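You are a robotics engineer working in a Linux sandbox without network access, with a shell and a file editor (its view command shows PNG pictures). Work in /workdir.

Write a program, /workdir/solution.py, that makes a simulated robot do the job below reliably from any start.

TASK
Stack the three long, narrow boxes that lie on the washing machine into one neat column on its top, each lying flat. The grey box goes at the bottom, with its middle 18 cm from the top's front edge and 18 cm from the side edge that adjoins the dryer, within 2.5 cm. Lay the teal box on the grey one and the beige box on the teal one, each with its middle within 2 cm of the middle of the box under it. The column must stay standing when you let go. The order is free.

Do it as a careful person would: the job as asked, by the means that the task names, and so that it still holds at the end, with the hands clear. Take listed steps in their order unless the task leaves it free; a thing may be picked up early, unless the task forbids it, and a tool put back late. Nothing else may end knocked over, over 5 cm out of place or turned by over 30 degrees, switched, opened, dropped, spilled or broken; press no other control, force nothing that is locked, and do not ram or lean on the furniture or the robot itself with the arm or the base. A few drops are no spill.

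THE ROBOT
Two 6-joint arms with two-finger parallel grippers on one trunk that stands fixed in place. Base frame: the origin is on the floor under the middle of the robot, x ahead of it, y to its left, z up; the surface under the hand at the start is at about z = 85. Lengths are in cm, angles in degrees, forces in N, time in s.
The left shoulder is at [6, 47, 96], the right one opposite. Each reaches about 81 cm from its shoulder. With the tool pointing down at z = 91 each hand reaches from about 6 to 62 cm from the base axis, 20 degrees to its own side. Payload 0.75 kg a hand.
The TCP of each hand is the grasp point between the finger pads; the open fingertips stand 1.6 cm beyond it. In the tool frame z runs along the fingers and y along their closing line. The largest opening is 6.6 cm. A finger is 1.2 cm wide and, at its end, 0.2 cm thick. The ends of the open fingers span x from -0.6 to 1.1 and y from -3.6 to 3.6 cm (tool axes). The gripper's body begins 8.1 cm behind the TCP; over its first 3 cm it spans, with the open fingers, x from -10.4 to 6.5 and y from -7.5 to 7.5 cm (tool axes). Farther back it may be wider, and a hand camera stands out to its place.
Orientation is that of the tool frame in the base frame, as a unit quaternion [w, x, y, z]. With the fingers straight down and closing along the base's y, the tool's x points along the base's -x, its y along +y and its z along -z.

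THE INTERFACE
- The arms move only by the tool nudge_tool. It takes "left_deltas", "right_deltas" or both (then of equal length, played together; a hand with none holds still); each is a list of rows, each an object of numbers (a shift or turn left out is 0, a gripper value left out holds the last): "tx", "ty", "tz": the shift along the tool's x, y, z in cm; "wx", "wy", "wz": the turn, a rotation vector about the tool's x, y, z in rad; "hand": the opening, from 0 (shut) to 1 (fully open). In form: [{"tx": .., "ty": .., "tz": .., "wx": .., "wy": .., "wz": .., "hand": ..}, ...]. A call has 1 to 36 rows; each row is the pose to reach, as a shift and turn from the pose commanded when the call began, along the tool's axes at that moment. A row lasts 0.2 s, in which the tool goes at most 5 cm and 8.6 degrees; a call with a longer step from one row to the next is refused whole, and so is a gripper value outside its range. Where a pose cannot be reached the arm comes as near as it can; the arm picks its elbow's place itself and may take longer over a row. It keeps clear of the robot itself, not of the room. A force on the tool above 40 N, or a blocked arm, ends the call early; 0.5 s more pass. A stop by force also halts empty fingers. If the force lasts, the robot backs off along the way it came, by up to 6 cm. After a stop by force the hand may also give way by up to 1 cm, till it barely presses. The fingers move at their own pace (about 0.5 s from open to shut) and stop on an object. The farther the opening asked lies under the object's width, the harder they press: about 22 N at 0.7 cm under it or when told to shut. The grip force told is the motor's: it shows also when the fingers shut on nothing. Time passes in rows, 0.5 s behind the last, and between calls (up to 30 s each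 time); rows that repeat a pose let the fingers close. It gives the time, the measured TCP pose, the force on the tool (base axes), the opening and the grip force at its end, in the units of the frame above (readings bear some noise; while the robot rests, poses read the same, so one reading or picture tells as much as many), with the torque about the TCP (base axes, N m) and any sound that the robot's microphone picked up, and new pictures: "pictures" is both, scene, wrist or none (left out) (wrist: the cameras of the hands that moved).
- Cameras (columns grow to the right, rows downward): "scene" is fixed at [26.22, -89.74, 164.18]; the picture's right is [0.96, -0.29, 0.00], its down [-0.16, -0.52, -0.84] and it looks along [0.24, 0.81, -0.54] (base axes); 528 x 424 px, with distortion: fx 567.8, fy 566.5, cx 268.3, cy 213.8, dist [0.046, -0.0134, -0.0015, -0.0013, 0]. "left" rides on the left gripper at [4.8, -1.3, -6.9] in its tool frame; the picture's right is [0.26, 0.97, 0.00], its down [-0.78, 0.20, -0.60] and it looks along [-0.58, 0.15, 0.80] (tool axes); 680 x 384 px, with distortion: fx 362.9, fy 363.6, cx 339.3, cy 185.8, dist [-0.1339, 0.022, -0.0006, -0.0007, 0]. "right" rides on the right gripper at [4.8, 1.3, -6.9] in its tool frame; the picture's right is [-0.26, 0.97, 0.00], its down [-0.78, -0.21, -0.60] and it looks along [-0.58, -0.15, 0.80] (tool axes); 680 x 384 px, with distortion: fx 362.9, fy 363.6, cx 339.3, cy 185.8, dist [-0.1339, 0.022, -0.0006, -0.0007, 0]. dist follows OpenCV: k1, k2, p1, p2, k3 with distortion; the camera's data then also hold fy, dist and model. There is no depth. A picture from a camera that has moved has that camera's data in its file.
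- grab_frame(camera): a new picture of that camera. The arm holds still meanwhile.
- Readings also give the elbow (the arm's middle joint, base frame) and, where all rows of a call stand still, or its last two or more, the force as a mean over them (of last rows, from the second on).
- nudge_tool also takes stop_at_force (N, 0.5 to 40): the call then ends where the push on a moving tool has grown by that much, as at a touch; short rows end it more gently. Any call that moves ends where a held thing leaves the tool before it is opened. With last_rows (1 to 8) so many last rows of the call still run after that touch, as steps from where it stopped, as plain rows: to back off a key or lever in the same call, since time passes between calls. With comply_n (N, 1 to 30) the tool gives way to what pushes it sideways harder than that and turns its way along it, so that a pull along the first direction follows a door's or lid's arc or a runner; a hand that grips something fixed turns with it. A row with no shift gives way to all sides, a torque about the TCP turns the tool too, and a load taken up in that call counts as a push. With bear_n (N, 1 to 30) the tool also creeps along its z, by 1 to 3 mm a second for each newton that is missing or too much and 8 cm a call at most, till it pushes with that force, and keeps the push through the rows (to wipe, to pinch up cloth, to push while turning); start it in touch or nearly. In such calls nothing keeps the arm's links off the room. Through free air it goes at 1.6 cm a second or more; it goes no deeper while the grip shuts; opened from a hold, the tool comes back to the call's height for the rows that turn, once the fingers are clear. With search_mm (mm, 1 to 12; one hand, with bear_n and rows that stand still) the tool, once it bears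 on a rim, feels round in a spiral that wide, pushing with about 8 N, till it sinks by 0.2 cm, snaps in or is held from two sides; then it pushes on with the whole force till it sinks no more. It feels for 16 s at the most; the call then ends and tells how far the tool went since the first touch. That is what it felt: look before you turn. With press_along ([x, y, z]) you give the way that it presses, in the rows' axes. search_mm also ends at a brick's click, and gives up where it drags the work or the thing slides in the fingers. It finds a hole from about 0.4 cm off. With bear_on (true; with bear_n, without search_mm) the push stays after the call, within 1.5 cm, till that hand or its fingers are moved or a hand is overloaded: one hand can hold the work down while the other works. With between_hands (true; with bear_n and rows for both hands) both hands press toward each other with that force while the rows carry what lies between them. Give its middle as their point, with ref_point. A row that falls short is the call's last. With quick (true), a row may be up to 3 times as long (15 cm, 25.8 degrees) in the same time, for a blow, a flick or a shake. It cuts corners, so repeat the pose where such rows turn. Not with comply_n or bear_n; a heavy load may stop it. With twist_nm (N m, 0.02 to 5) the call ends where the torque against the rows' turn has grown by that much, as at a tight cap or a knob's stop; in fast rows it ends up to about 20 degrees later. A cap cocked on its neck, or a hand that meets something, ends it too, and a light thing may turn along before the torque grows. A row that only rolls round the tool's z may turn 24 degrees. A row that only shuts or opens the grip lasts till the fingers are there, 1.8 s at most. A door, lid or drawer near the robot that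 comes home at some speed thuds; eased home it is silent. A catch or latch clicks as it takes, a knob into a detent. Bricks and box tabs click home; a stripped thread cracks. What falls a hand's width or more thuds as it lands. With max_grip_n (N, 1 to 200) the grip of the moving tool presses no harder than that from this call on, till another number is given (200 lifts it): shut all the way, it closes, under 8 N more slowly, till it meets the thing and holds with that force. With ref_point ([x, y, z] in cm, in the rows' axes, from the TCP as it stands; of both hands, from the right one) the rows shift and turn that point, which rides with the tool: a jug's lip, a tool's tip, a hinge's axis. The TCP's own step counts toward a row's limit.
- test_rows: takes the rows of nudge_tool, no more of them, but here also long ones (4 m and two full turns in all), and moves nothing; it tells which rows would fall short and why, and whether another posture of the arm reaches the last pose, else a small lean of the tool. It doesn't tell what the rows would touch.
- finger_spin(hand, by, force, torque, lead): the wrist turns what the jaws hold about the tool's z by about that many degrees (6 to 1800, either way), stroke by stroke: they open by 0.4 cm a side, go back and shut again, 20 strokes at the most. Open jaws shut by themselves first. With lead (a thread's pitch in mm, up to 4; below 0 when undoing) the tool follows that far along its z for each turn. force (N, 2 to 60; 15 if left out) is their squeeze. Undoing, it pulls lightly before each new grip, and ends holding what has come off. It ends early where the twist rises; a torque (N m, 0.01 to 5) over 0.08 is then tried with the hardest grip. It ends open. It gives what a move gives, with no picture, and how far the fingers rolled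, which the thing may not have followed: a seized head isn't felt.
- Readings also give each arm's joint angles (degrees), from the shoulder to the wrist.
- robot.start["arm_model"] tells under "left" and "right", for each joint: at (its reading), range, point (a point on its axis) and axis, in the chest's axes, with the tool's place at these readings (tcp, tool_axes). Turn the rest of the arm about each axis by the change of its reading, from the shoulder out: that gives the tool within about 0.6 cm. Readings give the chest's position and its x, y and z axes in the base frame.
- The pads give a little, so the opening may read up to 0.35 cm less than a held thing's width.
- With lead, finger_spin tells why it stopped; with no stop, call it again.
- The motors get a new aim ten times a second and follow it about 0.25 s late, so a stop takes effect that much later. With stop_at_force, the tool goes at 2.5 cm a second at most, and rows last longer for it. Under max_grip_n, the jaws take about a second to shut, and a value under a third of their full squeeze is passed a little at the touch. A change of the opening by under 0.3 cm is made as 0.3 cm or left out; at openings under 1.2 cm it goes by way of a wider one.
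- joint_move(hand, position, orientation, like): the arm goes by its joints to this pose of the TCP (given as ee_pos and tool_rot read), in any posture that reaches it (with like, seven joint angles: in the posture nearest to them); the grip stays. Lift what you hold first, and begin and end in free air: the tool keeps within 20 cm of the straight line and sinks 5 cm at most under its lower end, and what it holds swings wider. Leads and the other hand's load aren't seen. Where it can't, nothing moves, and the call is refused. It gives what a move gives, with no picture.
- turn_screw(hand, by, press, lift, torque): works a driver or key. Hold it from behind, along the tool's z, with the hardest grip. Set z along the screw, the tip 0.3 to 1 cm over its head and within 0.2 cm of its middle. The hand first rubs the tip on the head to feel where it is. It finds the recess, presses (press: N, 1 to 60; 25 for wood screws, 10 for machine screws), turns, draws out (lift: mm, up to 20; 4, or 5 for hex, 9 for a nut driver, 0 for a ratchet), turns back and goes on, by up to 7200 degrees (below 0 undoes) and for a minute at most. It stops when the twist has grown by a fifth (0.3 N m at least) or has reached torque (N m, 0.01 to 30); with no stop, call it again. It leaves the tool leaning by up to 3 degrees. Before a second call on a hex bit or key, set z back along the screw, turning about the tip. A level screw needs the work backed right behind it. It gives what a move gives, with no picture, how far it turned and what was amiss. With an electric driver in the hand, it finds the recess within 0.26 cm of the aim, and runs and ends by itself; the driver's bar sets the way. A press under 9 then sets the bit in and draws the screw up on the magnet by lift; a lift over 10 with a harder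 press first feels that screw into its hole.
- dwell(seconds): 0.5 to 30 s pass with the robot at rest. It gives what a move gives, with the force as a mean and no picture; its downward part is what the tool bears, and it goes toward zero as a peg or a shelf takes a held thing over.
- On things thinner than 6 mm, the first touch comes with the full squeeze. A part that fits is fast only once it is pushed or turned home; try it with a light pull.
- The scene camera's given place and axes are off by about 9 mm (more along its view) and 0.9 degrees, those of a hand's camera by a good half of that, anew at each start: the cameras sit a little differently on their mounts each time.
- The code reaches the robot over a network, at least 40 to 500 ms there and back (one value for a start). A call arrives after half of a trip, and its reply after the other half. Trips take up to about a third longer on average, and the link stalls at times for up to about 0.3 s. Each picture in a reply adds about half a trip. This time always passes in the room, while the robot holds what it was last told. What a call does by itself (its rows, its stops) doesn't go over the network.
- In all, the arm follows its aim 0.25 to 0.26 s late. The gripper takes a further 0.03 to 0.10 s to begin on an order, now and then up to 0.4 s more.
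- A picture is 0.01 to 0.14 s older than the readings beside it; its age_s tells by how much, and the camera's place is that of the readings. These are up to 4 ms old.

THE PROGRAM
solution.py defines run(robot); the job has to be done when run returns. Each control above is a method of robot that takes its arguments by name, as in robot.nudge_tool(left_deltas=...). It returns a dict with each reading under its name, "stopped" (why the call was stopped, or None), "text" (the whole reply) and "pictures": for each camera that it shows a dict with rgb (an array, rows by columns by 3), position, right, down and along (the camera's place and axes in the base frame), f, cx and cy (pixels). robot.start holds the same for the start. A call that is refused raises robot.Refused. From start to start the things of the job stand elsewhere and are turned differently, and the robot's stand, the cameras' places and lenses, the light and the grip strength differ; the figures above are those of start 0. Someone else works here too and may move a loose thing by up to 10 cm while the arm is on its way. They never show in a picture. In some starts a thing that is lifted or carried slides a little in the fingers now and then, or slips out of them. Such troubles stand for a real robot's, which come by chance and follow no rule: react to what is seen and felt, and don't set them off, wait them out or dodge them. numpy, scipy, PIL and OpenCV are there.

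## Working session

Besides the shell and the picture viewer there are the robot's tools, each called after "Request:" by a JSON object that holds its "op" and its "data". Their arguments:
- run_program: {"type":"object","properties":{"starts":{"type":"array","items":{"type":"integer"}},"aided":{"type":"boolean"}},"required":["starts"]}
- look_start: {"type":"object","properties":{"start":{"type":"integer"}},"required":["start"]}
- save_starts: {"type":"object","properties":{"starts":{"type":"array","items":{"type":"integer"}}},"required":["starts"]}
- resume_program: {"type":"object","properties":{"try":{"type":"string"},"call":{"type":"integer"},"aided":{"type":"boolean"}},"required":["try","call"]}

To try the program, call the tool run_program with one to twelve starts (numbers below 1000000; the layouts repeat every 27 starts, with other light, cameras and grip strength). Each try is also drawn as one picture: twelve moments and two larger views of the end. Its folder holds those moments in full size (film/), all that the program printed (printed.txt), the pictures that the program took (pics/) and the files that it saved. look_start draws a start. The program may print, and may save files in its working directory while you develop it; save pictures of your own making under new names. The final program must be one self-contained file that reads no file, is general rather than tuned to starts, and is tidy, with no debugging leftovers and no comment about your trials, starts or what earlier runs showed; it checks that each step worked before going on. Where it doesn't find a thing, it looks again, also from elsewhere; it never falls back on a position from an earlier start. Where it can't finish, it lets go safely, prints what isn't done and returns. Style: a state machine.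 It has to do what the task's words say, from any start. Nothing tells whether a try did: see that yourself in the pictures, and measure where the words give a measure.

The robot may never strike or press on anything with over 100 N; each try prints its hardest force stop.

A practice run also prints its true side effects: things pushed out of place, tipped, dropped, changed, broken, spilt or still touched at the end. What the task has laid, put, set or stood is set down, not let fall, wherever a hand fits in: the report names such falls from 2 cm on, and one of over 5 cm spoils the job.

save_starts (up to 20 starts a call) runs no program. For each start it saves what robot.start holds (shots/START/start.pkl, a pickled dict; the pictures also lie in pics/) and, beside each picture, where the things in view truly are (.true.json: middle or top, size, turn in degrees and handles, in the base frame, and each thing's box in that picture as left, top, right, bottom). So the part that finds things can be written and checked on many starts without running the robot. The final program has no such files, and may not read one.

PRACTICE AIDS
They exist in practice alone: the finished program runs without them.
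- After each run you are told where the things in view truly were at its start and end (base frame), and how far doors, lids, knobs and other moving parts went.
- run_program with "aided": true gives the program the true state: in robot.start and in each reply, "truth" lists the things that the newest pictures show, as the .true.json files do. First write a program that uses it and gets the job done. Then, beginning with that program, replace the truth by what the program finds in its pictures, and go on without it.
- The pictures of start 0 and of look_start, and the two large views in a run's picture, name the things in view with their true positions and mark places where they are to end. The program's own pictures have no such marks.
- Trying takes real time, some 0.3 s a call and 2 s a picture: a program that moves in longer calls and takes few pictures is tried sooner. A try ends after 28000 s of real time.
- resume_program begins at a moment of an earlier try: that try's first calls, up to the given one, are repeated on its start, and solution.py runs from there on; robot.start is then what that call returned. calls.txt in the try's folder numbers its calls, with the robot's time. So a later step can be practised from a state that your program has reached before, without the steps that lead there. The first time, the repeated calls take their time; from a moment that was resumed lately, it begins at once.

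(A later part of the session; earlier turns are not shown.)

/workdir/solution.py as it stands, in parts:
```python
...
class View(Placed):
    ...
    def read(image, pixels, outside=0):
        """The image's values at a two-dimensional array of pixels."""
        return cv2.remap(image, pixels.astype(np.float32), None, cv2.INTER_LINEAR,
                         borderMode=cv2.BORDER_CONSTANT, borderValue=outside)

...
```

```bash
cd /workdir && sed -n 900,1432p solution.py
```

```text
        self.column = [boxes[name] for name in ORDER[:built]] or [self.foot_of_column(goal)]
        while len(self.column) < len(ORDER):
            self.column.append(shifted(self.column[-1], BOX_HEIGHT * UP))

    def foot_of_column(self, goal):
        """The first box's place, turned just enough for the arm near the last box to reach the top."""
        last = self.boxes[ORDER[-1]][:3, 3]
        shoulder = min(self.shoulders.values(), key=lambda point: np.linalg.norm(point - last))

        def merit(place):
            lift = (len(ORDER) - 1) * BOX_HEIGHT + CLEARANCE
            return min(spare_reach(shoulder, place @ LIFTING, lift).max(), 2.0) - 3.0 * skew_between(place, goal)

        return max((goal @ flat_pose(0, 0, 0, yaw * DEG) for yaw in range(-16, 17, 4)), key=merit)

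    def eases(self, pose, grasps, others, lift):
        """The ease of each hand with each grasp on a box at this pose."""
        tools = pose @ grasps
        points = HAND_POINTS @ tools[:, :3, :3].transpose(0, 2, 1) + tools[:, None, :3, 3]
        room = np.min([box_distance(other, points).min(axis=1) for other in others], axis=0) - 0.2
        reach = np.array([spare_reach(shoulder, tools, lift) for shoulder in self.shoulders.values()])
        return np.minimum(np.minimum(reach, 2 * room), AMPLE)

    def move(self, name, source, target, others, lifted=True):
        """The easiest way to take a box from the source to the target among the other boxes."""
        grasps = LIFTING if lifted else DRAGGING
        taking = self.eases(source, grasps, others, CLEARANCE + 1.0)
        leaving = self.eases(target, grasps, others, CLEARANCE)
        eases = np.minimum(taking, leaving)
        for other in others:
            if other[2, 3] > source[2, 3] + 1.0:
                eases = np.minimum(eases, 2 * gap_between(source, other))
            if level_of(other) >= level_of(target):
                eases = np.minimum(eases, 2 * gap_between(target, other) - 1.5)
        merits = eases + 0.01 * (taking + leaving) - 0.1 * np.arange(len(grasps)) * (eases > 0.8)
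        hand, grasp = np.unravel_index(merits.argmax(), merits.shape)
        return Move(list(self.shoulders)[hand], name, source, target, grasps[grasp], lifted, eases[hand, grasp])

    def final_move(self, name, boxes):
        """The move that would put a box on the column when its turn has come."""
        level = ORDER.index(name)
        others = self.column[:level] + [boxes[later] for later in ORDER[level + 1:]]
        return self.move(name, boxes[name], self.column[level], others)._replace(final=True)

    def prospect(self, boxes):
        """How well the waiting boxes lie: best if each can go on the column, next best if it can be lifted."""
        total = 0.0
        for name in self.waiting:
            ease = self.final_move(name, boxes).ease
            if ease >= TIGHT:
                total += 3 * AMPLE + ease
            else:
                total += self.eases(boxes[name], LIFTING, without(boxes, name), CLEARANCE).max() + 0.3 * ease
        return total

    def spare_places(self):
        """Places on the top, beside the column, to put a box down."""
        across = np.arange(5.0 - TOP_HALF[1], TOP_HALF[1] - 4.9, 2.0)
        for x, y, yaw in product(np.array([10.0, 14.0, 18.0]) - TOP_HALF[0], across, (0, -12, 12, -24, 24)):
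            place = self.top @ flat_pose(x, y, BOX_HALF[2], yaw * DEG)
            if gap_between(place, self.column[0]) > 2.5:
                yield place

    def drag_places(self, source, others):
        """Places to which a box can be drawn along the top: straight, or at a slant away from a neighbour."""
        if level_of(source) > 0 or not is_flat(source):
            return
        gap = min(2.0, *(gap_between(source, other) for other in others))
        for distance, aside in product(np.arange(4.0, 30.0, 2.0), (0.0, -4.0, 4.0)):
            place = source @ frame(origin=(-distance, aside, 0.0))
            on_top = (np.abs(to_local(self.top, place[:3, 3])[:2]) < TOP_HALF[:2] - [10.0, 2.0]).all()
            if on_top and all(gap_between(between(source, place, 0.4), other) > gap - 0.8 for other in others):
                yield place

    def moves_aside(self, name):
        """The moves within reach that take a box to another place on the top."""
        source, others = self.boxes[name], without(self.boxes, name)
        moves = [self.move(name, source, place, others) for place in self.spare_places()]
        moves += [self.move(name, source, place, others, False) for place in self.drag_places(source, others)]
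        return [move for move in moves if move.ease >= 0]

    def room_at(self, name, place):
        """The gap that a box at this place leaves to the others and to the column, as far as it matters."""
        return min(7.0, *(gap_between(place, other) for other in without(self.boxes, name) + self.column[:1]))

    def side_move(self, names):
        """The move of one of these boxes to another place that betters the prospect most, if any does."""
        least = self.prospect(self.boxes) + 1.2
        best, best_merit = None, -np.inf
        for move in chain.from_iterable(map(self.moves_aside, names)):
            name, source, place = move.name, move.source, move.target
            prospect = self.prospect({**self.boxes, name: place})
            trouble = 0.0 if move.lifted else 0.5 + 0.5 * abs(to_local(source, place[:3, 3])[1])
            trouble += 4 * AMPLE * (move.ease < TIGHT)
            merit = (prospect + 3.0 * np.sqrt(min(move.ease, 2.0)) + 0.2 * self.room_at(name, place) - trouble
                     - 0.02 * offset_between(source, place) - skew_between(place, self.column[0]))
            if prospect >= least and merit > best_merit:
                best, best_merit = move, merit
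        return best

    def loosening_move(self):
        """A move that parts crowded boxes, if there is one."""
        moves = [move for name in self.waiting for move in self.moves_aside(name)
                 if self.room_at(name, move.target) > self.room_at(name, move.source) + 1.0]
        return max(moves, key=lambda move: self.room_at(move.name, move.target) + move.ease, default=None)

    def cut_short(self, move):
        """The move changed so that it ends at the nearest free place on the top."""
        hand, others = list(self.shoulders).index(move.hand), without(self.boxes, move.name)

        def merit(place):
            ease = self.eases(place, move.grasp[None], others, CLEARANCE)[hand, 0]
            room = min(gap_between(place, other) for other in others) - 2.0
            return min(ease, room, 1.5) - 0.01 * offset_between(place, move.target)

        return move._replace(target=max((laid_flat(move.source, 0), *self.spare_places()), key=merit), final=False)

    def obvious_move(self):
        """The next box's move onto the column, unless it or the one after it should be shifted first."""
        final, *later = (self.final_move(name, self.boxes) for name in self.waiting)
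        if final.ease < TIGHT:
            return self.side_move(self.waiting) or (final if final.ease > -1.5 else None)
        if later and later[0].ease < 1.8:
            aside = self.side_move([later[0].name])
            if aside and aside.ease > later[0].ease + 0.5:
                return aside
        return final

    def ease_of_rest(self, move):
        """The least ease on the way to the whole column, if obvious moves follow this one."""
        planner, ease = self, AMPLE
        for _ in range(12):
            if move is None:
                break
            ease, built = min(ease, move.ease), planner.built + move.final
            if built == len(ORDER):
                return ease
            planner = Planner(self.shoulders, self.top, self.goal, {**planner.boxes, move.name: move.target}, built)
            move = planner.obvious_move()
        return -np.inf

    def next_move(self):
        """The obvious move, unless that leads to a dead end and another does not; None if there is none."""
        best = self.obvious_move()
        best_ease = self.ease_of_rest(best)
        for name in reversed(self.waiting):
            if best_ease < TIGHT:
                move = self.side_move([name])
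                ease = self.ease_of_rest(move)
                if ease > best_ease + 0.5:
                    best, best_ease = move, ease
        return best or self.loosening_move()


# --------------------------------------------------------------------------- arms

HAND_SPHERES = np.array([[0, 0, -14, 5.0], [0, 4.5, -9, 4.5], [0, -4.5, -9, 4.5], [-5, 0, -11, 3.0],
                         [-8.5, 0, -10.5, 4.0], [5.5, 0, -7.5, 2.5], [0, 4.5, -4, 2.8], [0, -4.5, -4, 2.8],
                         [0, 3.3, 0, 1.9], [0, -3.3, 0, 1.9]])
ROW_KEYS = ("tx", "ty", "tz", "wx", "wy", "wz")
MAX_ROWS = 36


class Arm:
    """One arm: its readings, its commanded pose and what the pictures tell of its errors."""

    def __init__(self, robot, hand):
        self.robot, self.hand = robot, hand
        self.shoulder = np.add(robot.start["chest position"], robot.start["arm_model"][hand]["point"][1])
        self.note(robot.start)
        self.command = self.read
        self.mount = self.given_mount = np.linalg.inv(self.read) @ camera_pose(robot.start["pictures"][hand])
        self.mount_support = 0.55
        self.shift, self.twist = np.zeros(3), np.eye(3)
        self.doubt = spread(0.6, 2.2 * DEG)

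    def note(self, reply):
        w, x, y, z = reply[f"{self.hand}_tool_rot"]
        self.read = frame(Rotation.from_quat([x, y, z, w]).as_matrix(), reply[f"{self.hand}_ee_pos"])
        self.elbow = np.array(reply[f"{self.hand}_elbow"])
        self.opening = reply[f"{self.hand}_opening"]

    @property
    def tool(self):
        """Where the tool really is."""
        return frame(self.read[:3, :3] @ self.twist, self.read[:3, 3] + self.shift)

    def as_read(self, tool):
        """What the readings will be when the tool really is at this pose."""
        return frame(tool[:3, :3] @ self.twist.T, tool[:3, 3] - self.shift)

    @property
    def true_shoulder(self):
        """The point around which the arm's real reach lies, with the hand slanted for work."""
        return self.shoulder + wrist_of(LIFTING[0]) - wrist_of(self.as_read(LIFTING[0]))

    @property
    def trail(self):
        """How far the hand stays above its command."""
        return self.read[2, 3] - self.command[2, 3]

    @property
    def holds_box(self):
        return abs(self.opening - 2 * BOX_HALF[1]) < 0.7

    @property
    def is_open(self):
        return self.opening > FULL_OPENING - 0.4

    def find_mount(self, view):
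        """Find the camera's place on the hand from the fingers in its picture, unless it is well known."""
        fingers = Body("fingers", finger_samples(self.opening), np.eye(4), FIXED)
        view.pose = self.mount
        for _ in range(3):
            if self.mount_support > 0.9:
                break
            view.expect(view.pose, spread(0.45, 0.2 * DEG))
            align(view, [view], [fingers], [], (16, 12, 10, 8, 6, 4, 3, 2), 400)
            refine([view], [view], [fingers], [])
            share = support(fingers, [view], []).found / len(fingers.samples)
            if share > self.mount_support:
                self.mount, self.mount_support = view.pose, share

    def place_view(self, view):
        """Tell a new view of this hand where its camera should be and what the fingers hide."""
        self.read = view.pose @ np.linalg.inv(self.given_mount)
        self.find_mount(view)
        view.expect(self.tool @ self.mount, self.doubt)
        view.block_fingers(self.tool, self.opening)

    def learn(self, camera):
        """Take the error of the readings from the true pose of the hand's camera."""
        tool = camera @ np.linalg.inv(self.mount)
        self.shift, self.twist = tool[:3, 3] - self.read[:3, 3], self.read[:3, :3].T @ tool[:3, :3]
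        self.doubt = spread(0.4, DEG)

    def spheres(self):
        """Rows of (x, y, z, radius) that cover the arm."""
        links = np.r_[np.linspace(self.shoulder, self.elbow, 8), np.linspace(self.elbow, wrist_of(self.read), 8)]
        return np.r_[np.c_[links, np.full(len(links), 5.5)],
                     np.c_[transform(self.tool, HAND_SPHERES[:, :3]), HAND_SPHERES[:, 3]]]

    def follow(self, poses, rest=2, **grip):
        """Go through the poses and come to rest; tells whether the arm did so unhindered."""
        poses = poses + poses[-1:] * rest
        for first in range(0, len(poses), MAX_ROWS):
            part = poses[first:first + MAX_ROWS]
            steps = [displacement(np.eye(4), np.linalg.inv(self.command) @ pose) for pose in part]
            rows = [dict(zip(ROW_KEYS, step.tolist()), **grip) for step in steps]
            try:
                reply = self.robot.nudge_tool(**{f"{self.hand}_deltas": rows}, max_grip_n=GRIP_FORCE)
            except self.robot.Refused as refusal:
                print(f"The {self.hand} arm refused a move: {refusal}")
                return False
            self.note(reply)
            if reply["stopped"] or any("out of reach" in key for key in reply):
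                self.command = self.read
                return False
            self.command = part[-1]
        return True

    def travel(self, end, height):
        """Go up to the height, across and down to the pose; tells whether the hand got there."""
        return any(self.follow(route(self.shoulder, self.command, end, height)) for _ in range(2))

    def steer(self, goal, height):
        """Bring the readings to so far over the goal, allowing for how they now differ from the command."""
        lacking = displacement(self.read, raised(self.shoulder, goal, height))
        end = within_reach(self.shoulder, displaced(self.command, lacking))
        self.follow(through([self.command, end], 1.2), rest=1)

    def rise(self, height, rest=1):
        end = within_reach(self.shoulder, shifted(self.command, height * UP))
        self.follow(through([self.command, end], 0.6), rest)

    def touch_down(self, expected):
        """Sink till the hand is held up, at about the expected height; gives how far the command went on."""
        free, opening = min(self.trail, DRAG), self.opening
        for _ in range(30):
            if self.trail > free + 0.6 or self.tool[2, 3] < TOP_Z + 2.0 or self.opening < opening - 0.7:
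                break
            self.rise(-0.7)
            if self.read[2, 3] > expected + 0.4:
                free = min(self.trail, DRAG)
        return max(self.trail - free, 0.0)

    def grip(self):
        self.follow([self.command], rest=5, hand=0.0)

    def let_go(self):
        self.follow([self.command], rest=3, hand=1.0)


# --------------------------------------------------------------------------- the job

def viewpoint(x, y, z, pitch, yaw):
    return frame(turn(yaw * DEG * UP) @ turn([0.0, -pitch * DEG, 0.0]) @ FINGERS_DOWN, (x, y, z))


VIEWPOINTS = ({"left": viewpoint(16, 21, 120, 22, -36), "right": viewpoint(14, -25, 118, 8, 50)},
              {"left": viewpoint(26, 36, 120, 8, -40), "right": viewpoint(22, -10, 120, 14, 20)},
              {"left": viewpoint(24, 14, 118, 4, -10), "right": viewpoint(28, -36, 118, 4, 62)})
MAX_MOVES = 30
MAX_CARRIES = 8         # within one move


class State(Enum):
    SURVEY = auto()
    PLAN = auto()
    APPROACH = auto()
    SLIDE = auto()
    GRASP = auto()
    CARRY = auto()
    AIM = auto()
    LOWER = auto()
    RELEASE = auto()
    GIVE_UP = auto()
    END = auto()


class Job:
    """The state machine: each state does its step, checks it and names the next state."""

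    def __init__(self, robot):
        self.arms = {hand: Arm(robot, hand) for hand in ("left", "right")}
        self.sight = Sight(robot, self.arms)
        self.steps = {
            State.SURVEY: self.survey,
            State.PLAN: self.plan,
            State.APPROACH: self.approach,
            State.SLIDE: self.slide,
            State.GRASP: self.grasp,
            State.CARRY: self.carry,
            State.AIM: self.aim,
            State.LOWER: self.lower,
            State.RELEASE: self.release,
            State.GIVE_UP: self.give_up,
        }
        self.built = self.moves = self.carries = 0
        self.alarms = 0         # how often in a row a box seemed to have moved under the hand
        self.placings = dict.fromkeys(ORDER, 0)
        self.move = self.arm = None
        self.hold = None        # the held box's pose in the frame of the tool's readings
        self.goal = None        # the readings at which that box lies on its target

    def run(self):
        state = State.SURVEY
        while state is not State.END:
            state = self.steps[state]()

    # ---- helpers

    def safe_height(self):
        """The height of the TCP at which an empty hand clears every box."""
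        highest = max((pose[2, 3] for pose in self.sight.boxes.values()), default=level_z(len(ORDER)))
        return highest + BOX_HALF[2] + 9.0

    def park(self, poses, busy=None):
        """Bring the hands, but for a busy one, to their poses; tells whether they got there."""
        return all([arm.travel(poses[hand], self.safe_height()) for hand, arm in self.arms.items()
                    if arm is not busy and np.linalg.norm(displacement(arm.command, poses[hand])) > 1.0])

    def place_for(self, level):
        return shifted(self.sight.boxes[ORDER[level - 1]], BOX_HEIGHT * UP) if level else self.sight.goal

    def count_built(self):
        """How many boxes are in place.  One that is easy to move again must be well within its tolerance."""
        for level, name in enumerate(ORDER):
            pose, place = self.sight.boxes[name], self.place_for(level)
            settled = self.placings[name] >= 3 or self.sight.is_covered(name)
            if (not is_flat(pose) or level_of(pose) != level
                    or offset_between(pose, place) > TOLERANCE[level] - (0.3 if settled else 0.9)
                    or level and skew_between(pose, place) > (8 if settled else 4) * DEG):
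                return level
        return len(ORDER)

    def planner(self):
        shoulders = {hand: arm.true_shoulder for hand, arm in self.arms.items()}
        return Planner(shoulders, self.sight.top, self.sight.goal, dict(self.sight.boxes), self.built)

    def goal_for_hold(self):
        """The readings that put the held box on its target, as level as the arm's reach allows."""
        planned = self.arm.as_read(self.move.target @ self.move.grasp)
        for share in (1.0, 0.5, 0.0):
            rotation = between(planned, self.move.target @ np.linalg.inv(self.hold), share)[:3, :3]
            goal = frame(rotation, self.move.target[:3, 3] - rotation @ self.hold[:3, 3])
            if spare_reach(self.arm.shoulder, goal) >= 0:
                break
        return goal

    # ---- states

    def survey(self):
        """Draw the hands back and look at everything, from further viewpoints if need be."""
        for poses in VIEWPOINTS * 2:
            if self.park(poses) and self.sight.observe():
                return State.PLAN
        print("The machine's top or one of the boxes is not to be seen.")
        return State.GIVE_UP

    def plan(self):
        self.built = self.count_built()
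        if self.built == len(ORDER):
            print("The column stands:", ", ".join(
                f"{name} {offset_between(self.sight.boxes[name], self.place_for(level)):.1f} cm off"
                for level, name in enumerate(ORDER)))
            return State.END
        self.moves += 1
        if self.moves > MAX_MOVES:
            print("Too many moves have not led to the column.")
            return State.GIVE_UP
        self.move = self.planner().next_move()
        if self.move is None:
            print("No arm can bring the next box.")
            return State.GIVE_UP
        self.arm, self.carries = self.arms[self.move.hand], 0
        return State.APPROACH

    def approach(self):
        """Hover over the box and look again: it, or another one, may have been moved meanwhile."""
        arm, move, planned = self.arm, self.move, dict(self.sight.boxes)
        hover = raised(arm.shoulder, arm.as_read(move.source @ move.grasp), finger_depth(move.grasp) + 3.0)
        if not (self.park(VIEWPOINTS[0], arm) and arm.travel(hover, self.safe_height() + 2.0)):
            return State.SURVEY
        slack = 1 + self.alarms
        found = self.sight.observe([move.name] if self.alarms < 2 else [])
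        if not found or not all(is_near(pose, self.sight.boxes[name], slack, slack * 4 * DEG)
                                for name, pose in planned.items()):
            print("A box is not seen where it was.")
            self.alarms += 1
            return State.SURVEY
        return State.GRASP if finger_depth(move.grasp) > 0 else State.SLIDE

    def slide(self):
        """Draw a box that the fingers cannot get around toward the robot, with their tips pressed on it."""
        arm, move = self.arm, self.move
        start = arm.as_read(self.sight.boxes[move.name] @ move.grasp)
        arm.follow([arm.command], hand=0.4)
        for height in (1.0, 0.0):
            arm.steer(start, height)
        arm.touch_down(start[2, 3] - 0.5)
        way = (move.target - move.source)[:3, 3]
        arm.follow(through([arm.command, shifted(arm.command, way)], 1.0))
        arm.rise(DRAG_LIFT + arm.trail)
        self.sight.boxes[move.name], self.alarms = move.target, 0
        return State.RELEASE

    def grasp(self):
        """Lower the fingers around the box in steps, stopping if they meet something, and shut them."""
        arm, move, pose = self.arm, self.move, self.sight.boxes[self.move.name]
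        goal, depth = arm.as_read(pose @ move.grasp), finger_depth(move.grasp)
        for height in (depth + 1.2, depth + 0.1, depth - 1.3, 0.0, 0.0, 0.0):
            if arm.trail > DRAG + 0.7 or arm.read[2, 3] < goal[2, 3] + 0.4:
                break
            arm.steer(goal, height)
        along, across, height = to_local(pose, arm.tool[:3, 3]) - move.grasp[:3, 3]
        if abs(along) > 1.2 or abs(across) > 0.9 or height > 0.8:
            print(f"The fingers did not get around the {move.name} box.")
            return State.SURVEY
        arm.grip()
        if not arm.holds_box:
            print(f"The {move.name} box is not in the grip.")
            return State.RELEASE
        if self.alarms < 3 and self.sight.has_moved(move.name, self.sight.views_of(move.hand), self.sight.believed()):
            print(f"The {move.name} box is not gripped where it should be.")
            self.alarms += 1
            return State.RELEASE
        self.hold, self.alarms = np.linalg.inv(arm.read) @ arm.tool @ np.linalg.inv(move.grasp), 0
        return State.CARRY

    def carry(self):
        """Lift the box to just over its target, or draw it there along the top."""
        arm, move = self.arm, self.move
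        self.goal = self.goal_for_hold()
        self.carries += 1
        if move.lifted:
            others = without(self.sight.boxes, move.name)
            path = carry_route(arm.shoulder, arm.command, self.goal, self.hold, self.sight.top, others)
        else:
            path = route(arm.shoulder, arm.command, shifted(self.goal, 0.5 * UP), self.goal[2, 3] + DRAG_LIFT)
        arrived = arm.follow(path)
        if not arm.holds_box:
            print(f"The {move.name} box has slipped out of the fingers.")
            self.sight.fallen.add(move.name)
            return State.RELEASE
        if arrived:
            return State.AIM if move.lifted else State.LOWER
        if self.carries < MAX_CARRIES:
            return State.CARRY
        print(f"The {move.name} box does not get to its target; it is set down where it is.")
        self.goal = shifted(arm.read, -1.0 * UP)
        return State.LOWER

    def aim(self):
        """See how the box sits in the fingers now, and whether the other boxes have stayed."""
        arm, move, carried_for = self.arm, self.move, self.goal
        held, moved = self.sight.watch_held(move.name, arm.read @ self.hold, move.hand)
        self.hold = np.linalg.inv(arm.read) @ held
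        if moved:
            print(f"A box is no longer where it was; the {move.name} one is set aside.")
            self.move = self.planner().cut_short(move)
        self.goal = self.goal_for_hold()
        over_target = is_near(shifted(self.goal, (carried_for - self.goal)[2, 3] * UP), carried_for, 1.6, 6 * DEG)
        return State.LOWER if not moved and (over_target or self.carries >= MAX_CARRIES) else State.CARRY

    def lower(self):
        """Ease the box down till what lies under it takes its weight."""
        arm, move = self.arm, self.move
        for height in (1.4, 0.3) if move.lifted else ():
            arm.steer(self.goal, height)
        arm.rise(min(arm.touch_down(self.goal[2, 3]), 1.5), rest=0)
        self.placings[move.name] += move.final
        self.sight.fallen.discard(move.name)
        pose = arm.read @ self.hold
        self.sight.boxes[move.name] = laid_flat(pose, level_of(pose))
        return State.RELEASE

    def release(self):
        for _ in range(3):
            self.arm.let_go()
            if self.arm.is_open:
                return State.SURVEY
        print(f"The {self.arm.hand} hand does not open.")
        return State.GIVE_UP

    def give_up(self):
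        self.park(VIEWPOINTS[0], self.arm if self.arm and self.arm.holds_box else None)
        print("Not done. Not known to be in place:", ", ".join(ORDER[self.built:]))
        return State.END


def run(robot):
    Job(robot).run()
```

```bash
cd /workdir && awk 'length>120{print FILENAME": "FNR": "length}' solution.py; python3 - <<'E'
import ast,re,collections
src=open('solution.py').read()
t=ast.parse(src)
names=collections.Counter(re.findall(r'[A-Za-z_]\w*',src))
defs=set()
for n in ast.walk(t):
    if isinstance(n,(ast.FunctionDef,ast.ClassDef)): defs.add(n.name)
    if isinstance(n,ast.Name) and isinstance(n.ctx,ast.Store): defs.add(n.id)
    if isinstance(n,ast.Attribute) and isinstance(n.ctx,ast.Store): defs.add(n.attr)
    if isinstance(n,ast.arg): defs.add(n.arg)
    if isinstance(n,ast.alias): defs.add(n.asname or n.name)
print([d for d in defs if names[d]<2])
# unused locals
for f in ast.walk(t):
    if isinstance(f,ast.FunctionDef):
        st={n.id for n in ast.walk(f) if isinstance(n,ast.Name) and isinstance(n.ctx,ast.Store)}|{a.arg for a in f.args.args}
        ld={n.id for n in ast.walk(f) if isinstance(n,ast.Name) and isinstance(n.ctx,ast.Load)}
        u=st-ld-{'_','self'}
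        if u: print(f.name,u)
E
grep -n -B3 -A1 '^# ------' solution.py | head -80; cat build.sh
```

```text
[]
47-                           [-0.04, 3.27, 1.6], [-1.62, 3.69, -3.0]])
48-
49-
50:# --------------------------------------------------------------------------- geometry
51-
--
185-
186-
187-
188:# --------------------------------------------------------------------------- edge models
189-
--
253-        return (enter < leave) & (enter < 1.0) & (leave > 0.0)
254-
255-
256:# --------------------------------------------------------------------------- pictures
257-
--
388-        return Edges(index[free], points[free], slopes[free], offsets[free], found[free])
389-
390-
391:# --------------------------------------------------------------------------- fitting
392-
--
520-        answers[:, box_distance(poses[-1], GRID, 2) < 0.0] = 0.0
521-    return poses
522-
523:# --------------------------------------------------------------------------- keeping track
524-
--
777-        return held.pose, any([self.has_moved(body.name, views, lying + [held]) for body in lying])
778-
779-
780:# --------------------------------------------------------------------------- planning
781-
--
1051-        return best or self.loosening_move()
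1052-
1053-
1054:# --------------------------------------------------------------------------- arms
1055-
--
1190-        self.follow([self.command], rest=3, hand=1.0)
1191-
1192-
1193:# --------------------------------------------------------------------------- the job
1194-
#!/bin/bash
cd /workdir
{ cat src/p1_base.py; echo; cat src/p2_see.py; echo; cat src/p3_world.py src/p4_plan.py src/p5_act.py; } > dev/sol.py
if [ "$1" = final ]; then cp dev/sol.py solution.py; else cat dev/sol.py dev/tail.py > solution.py; fi
python3 -c "import solution"; rm -rf __pycache__; wc -l solution.py
```

```bash
cd /workdir && cat > build.sh <<'E'
#!/bin/bash
cd /workdir
python3 - <<'P'
parts=[open(f'src/{n}.py').read().strip('\n') for n in ('p1_base','p2_see','p3_world','p4_plan','p5_act')]
open('dev/sol.py','w').write('\n\n\n'.join(parts)+'\n')
P
if [ "$1" = final ]; then cp dev/sol.py solution.py; else cat dev/sol.py dev/tail.py > solution.py; fi
python3 -c "import solution"; rm -rf __pycache__; wc -l solution.py
E
./build.sh final; grep -n -B3 -A2 '^# ------' solution.py | grep -c '^[0-9]*-$'; python3 - <<'E'
s=open('/workdir/solution.py').read()
print('\n\n\n\n' in s)
E
```

```text
1432 solution.py
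24
False
```

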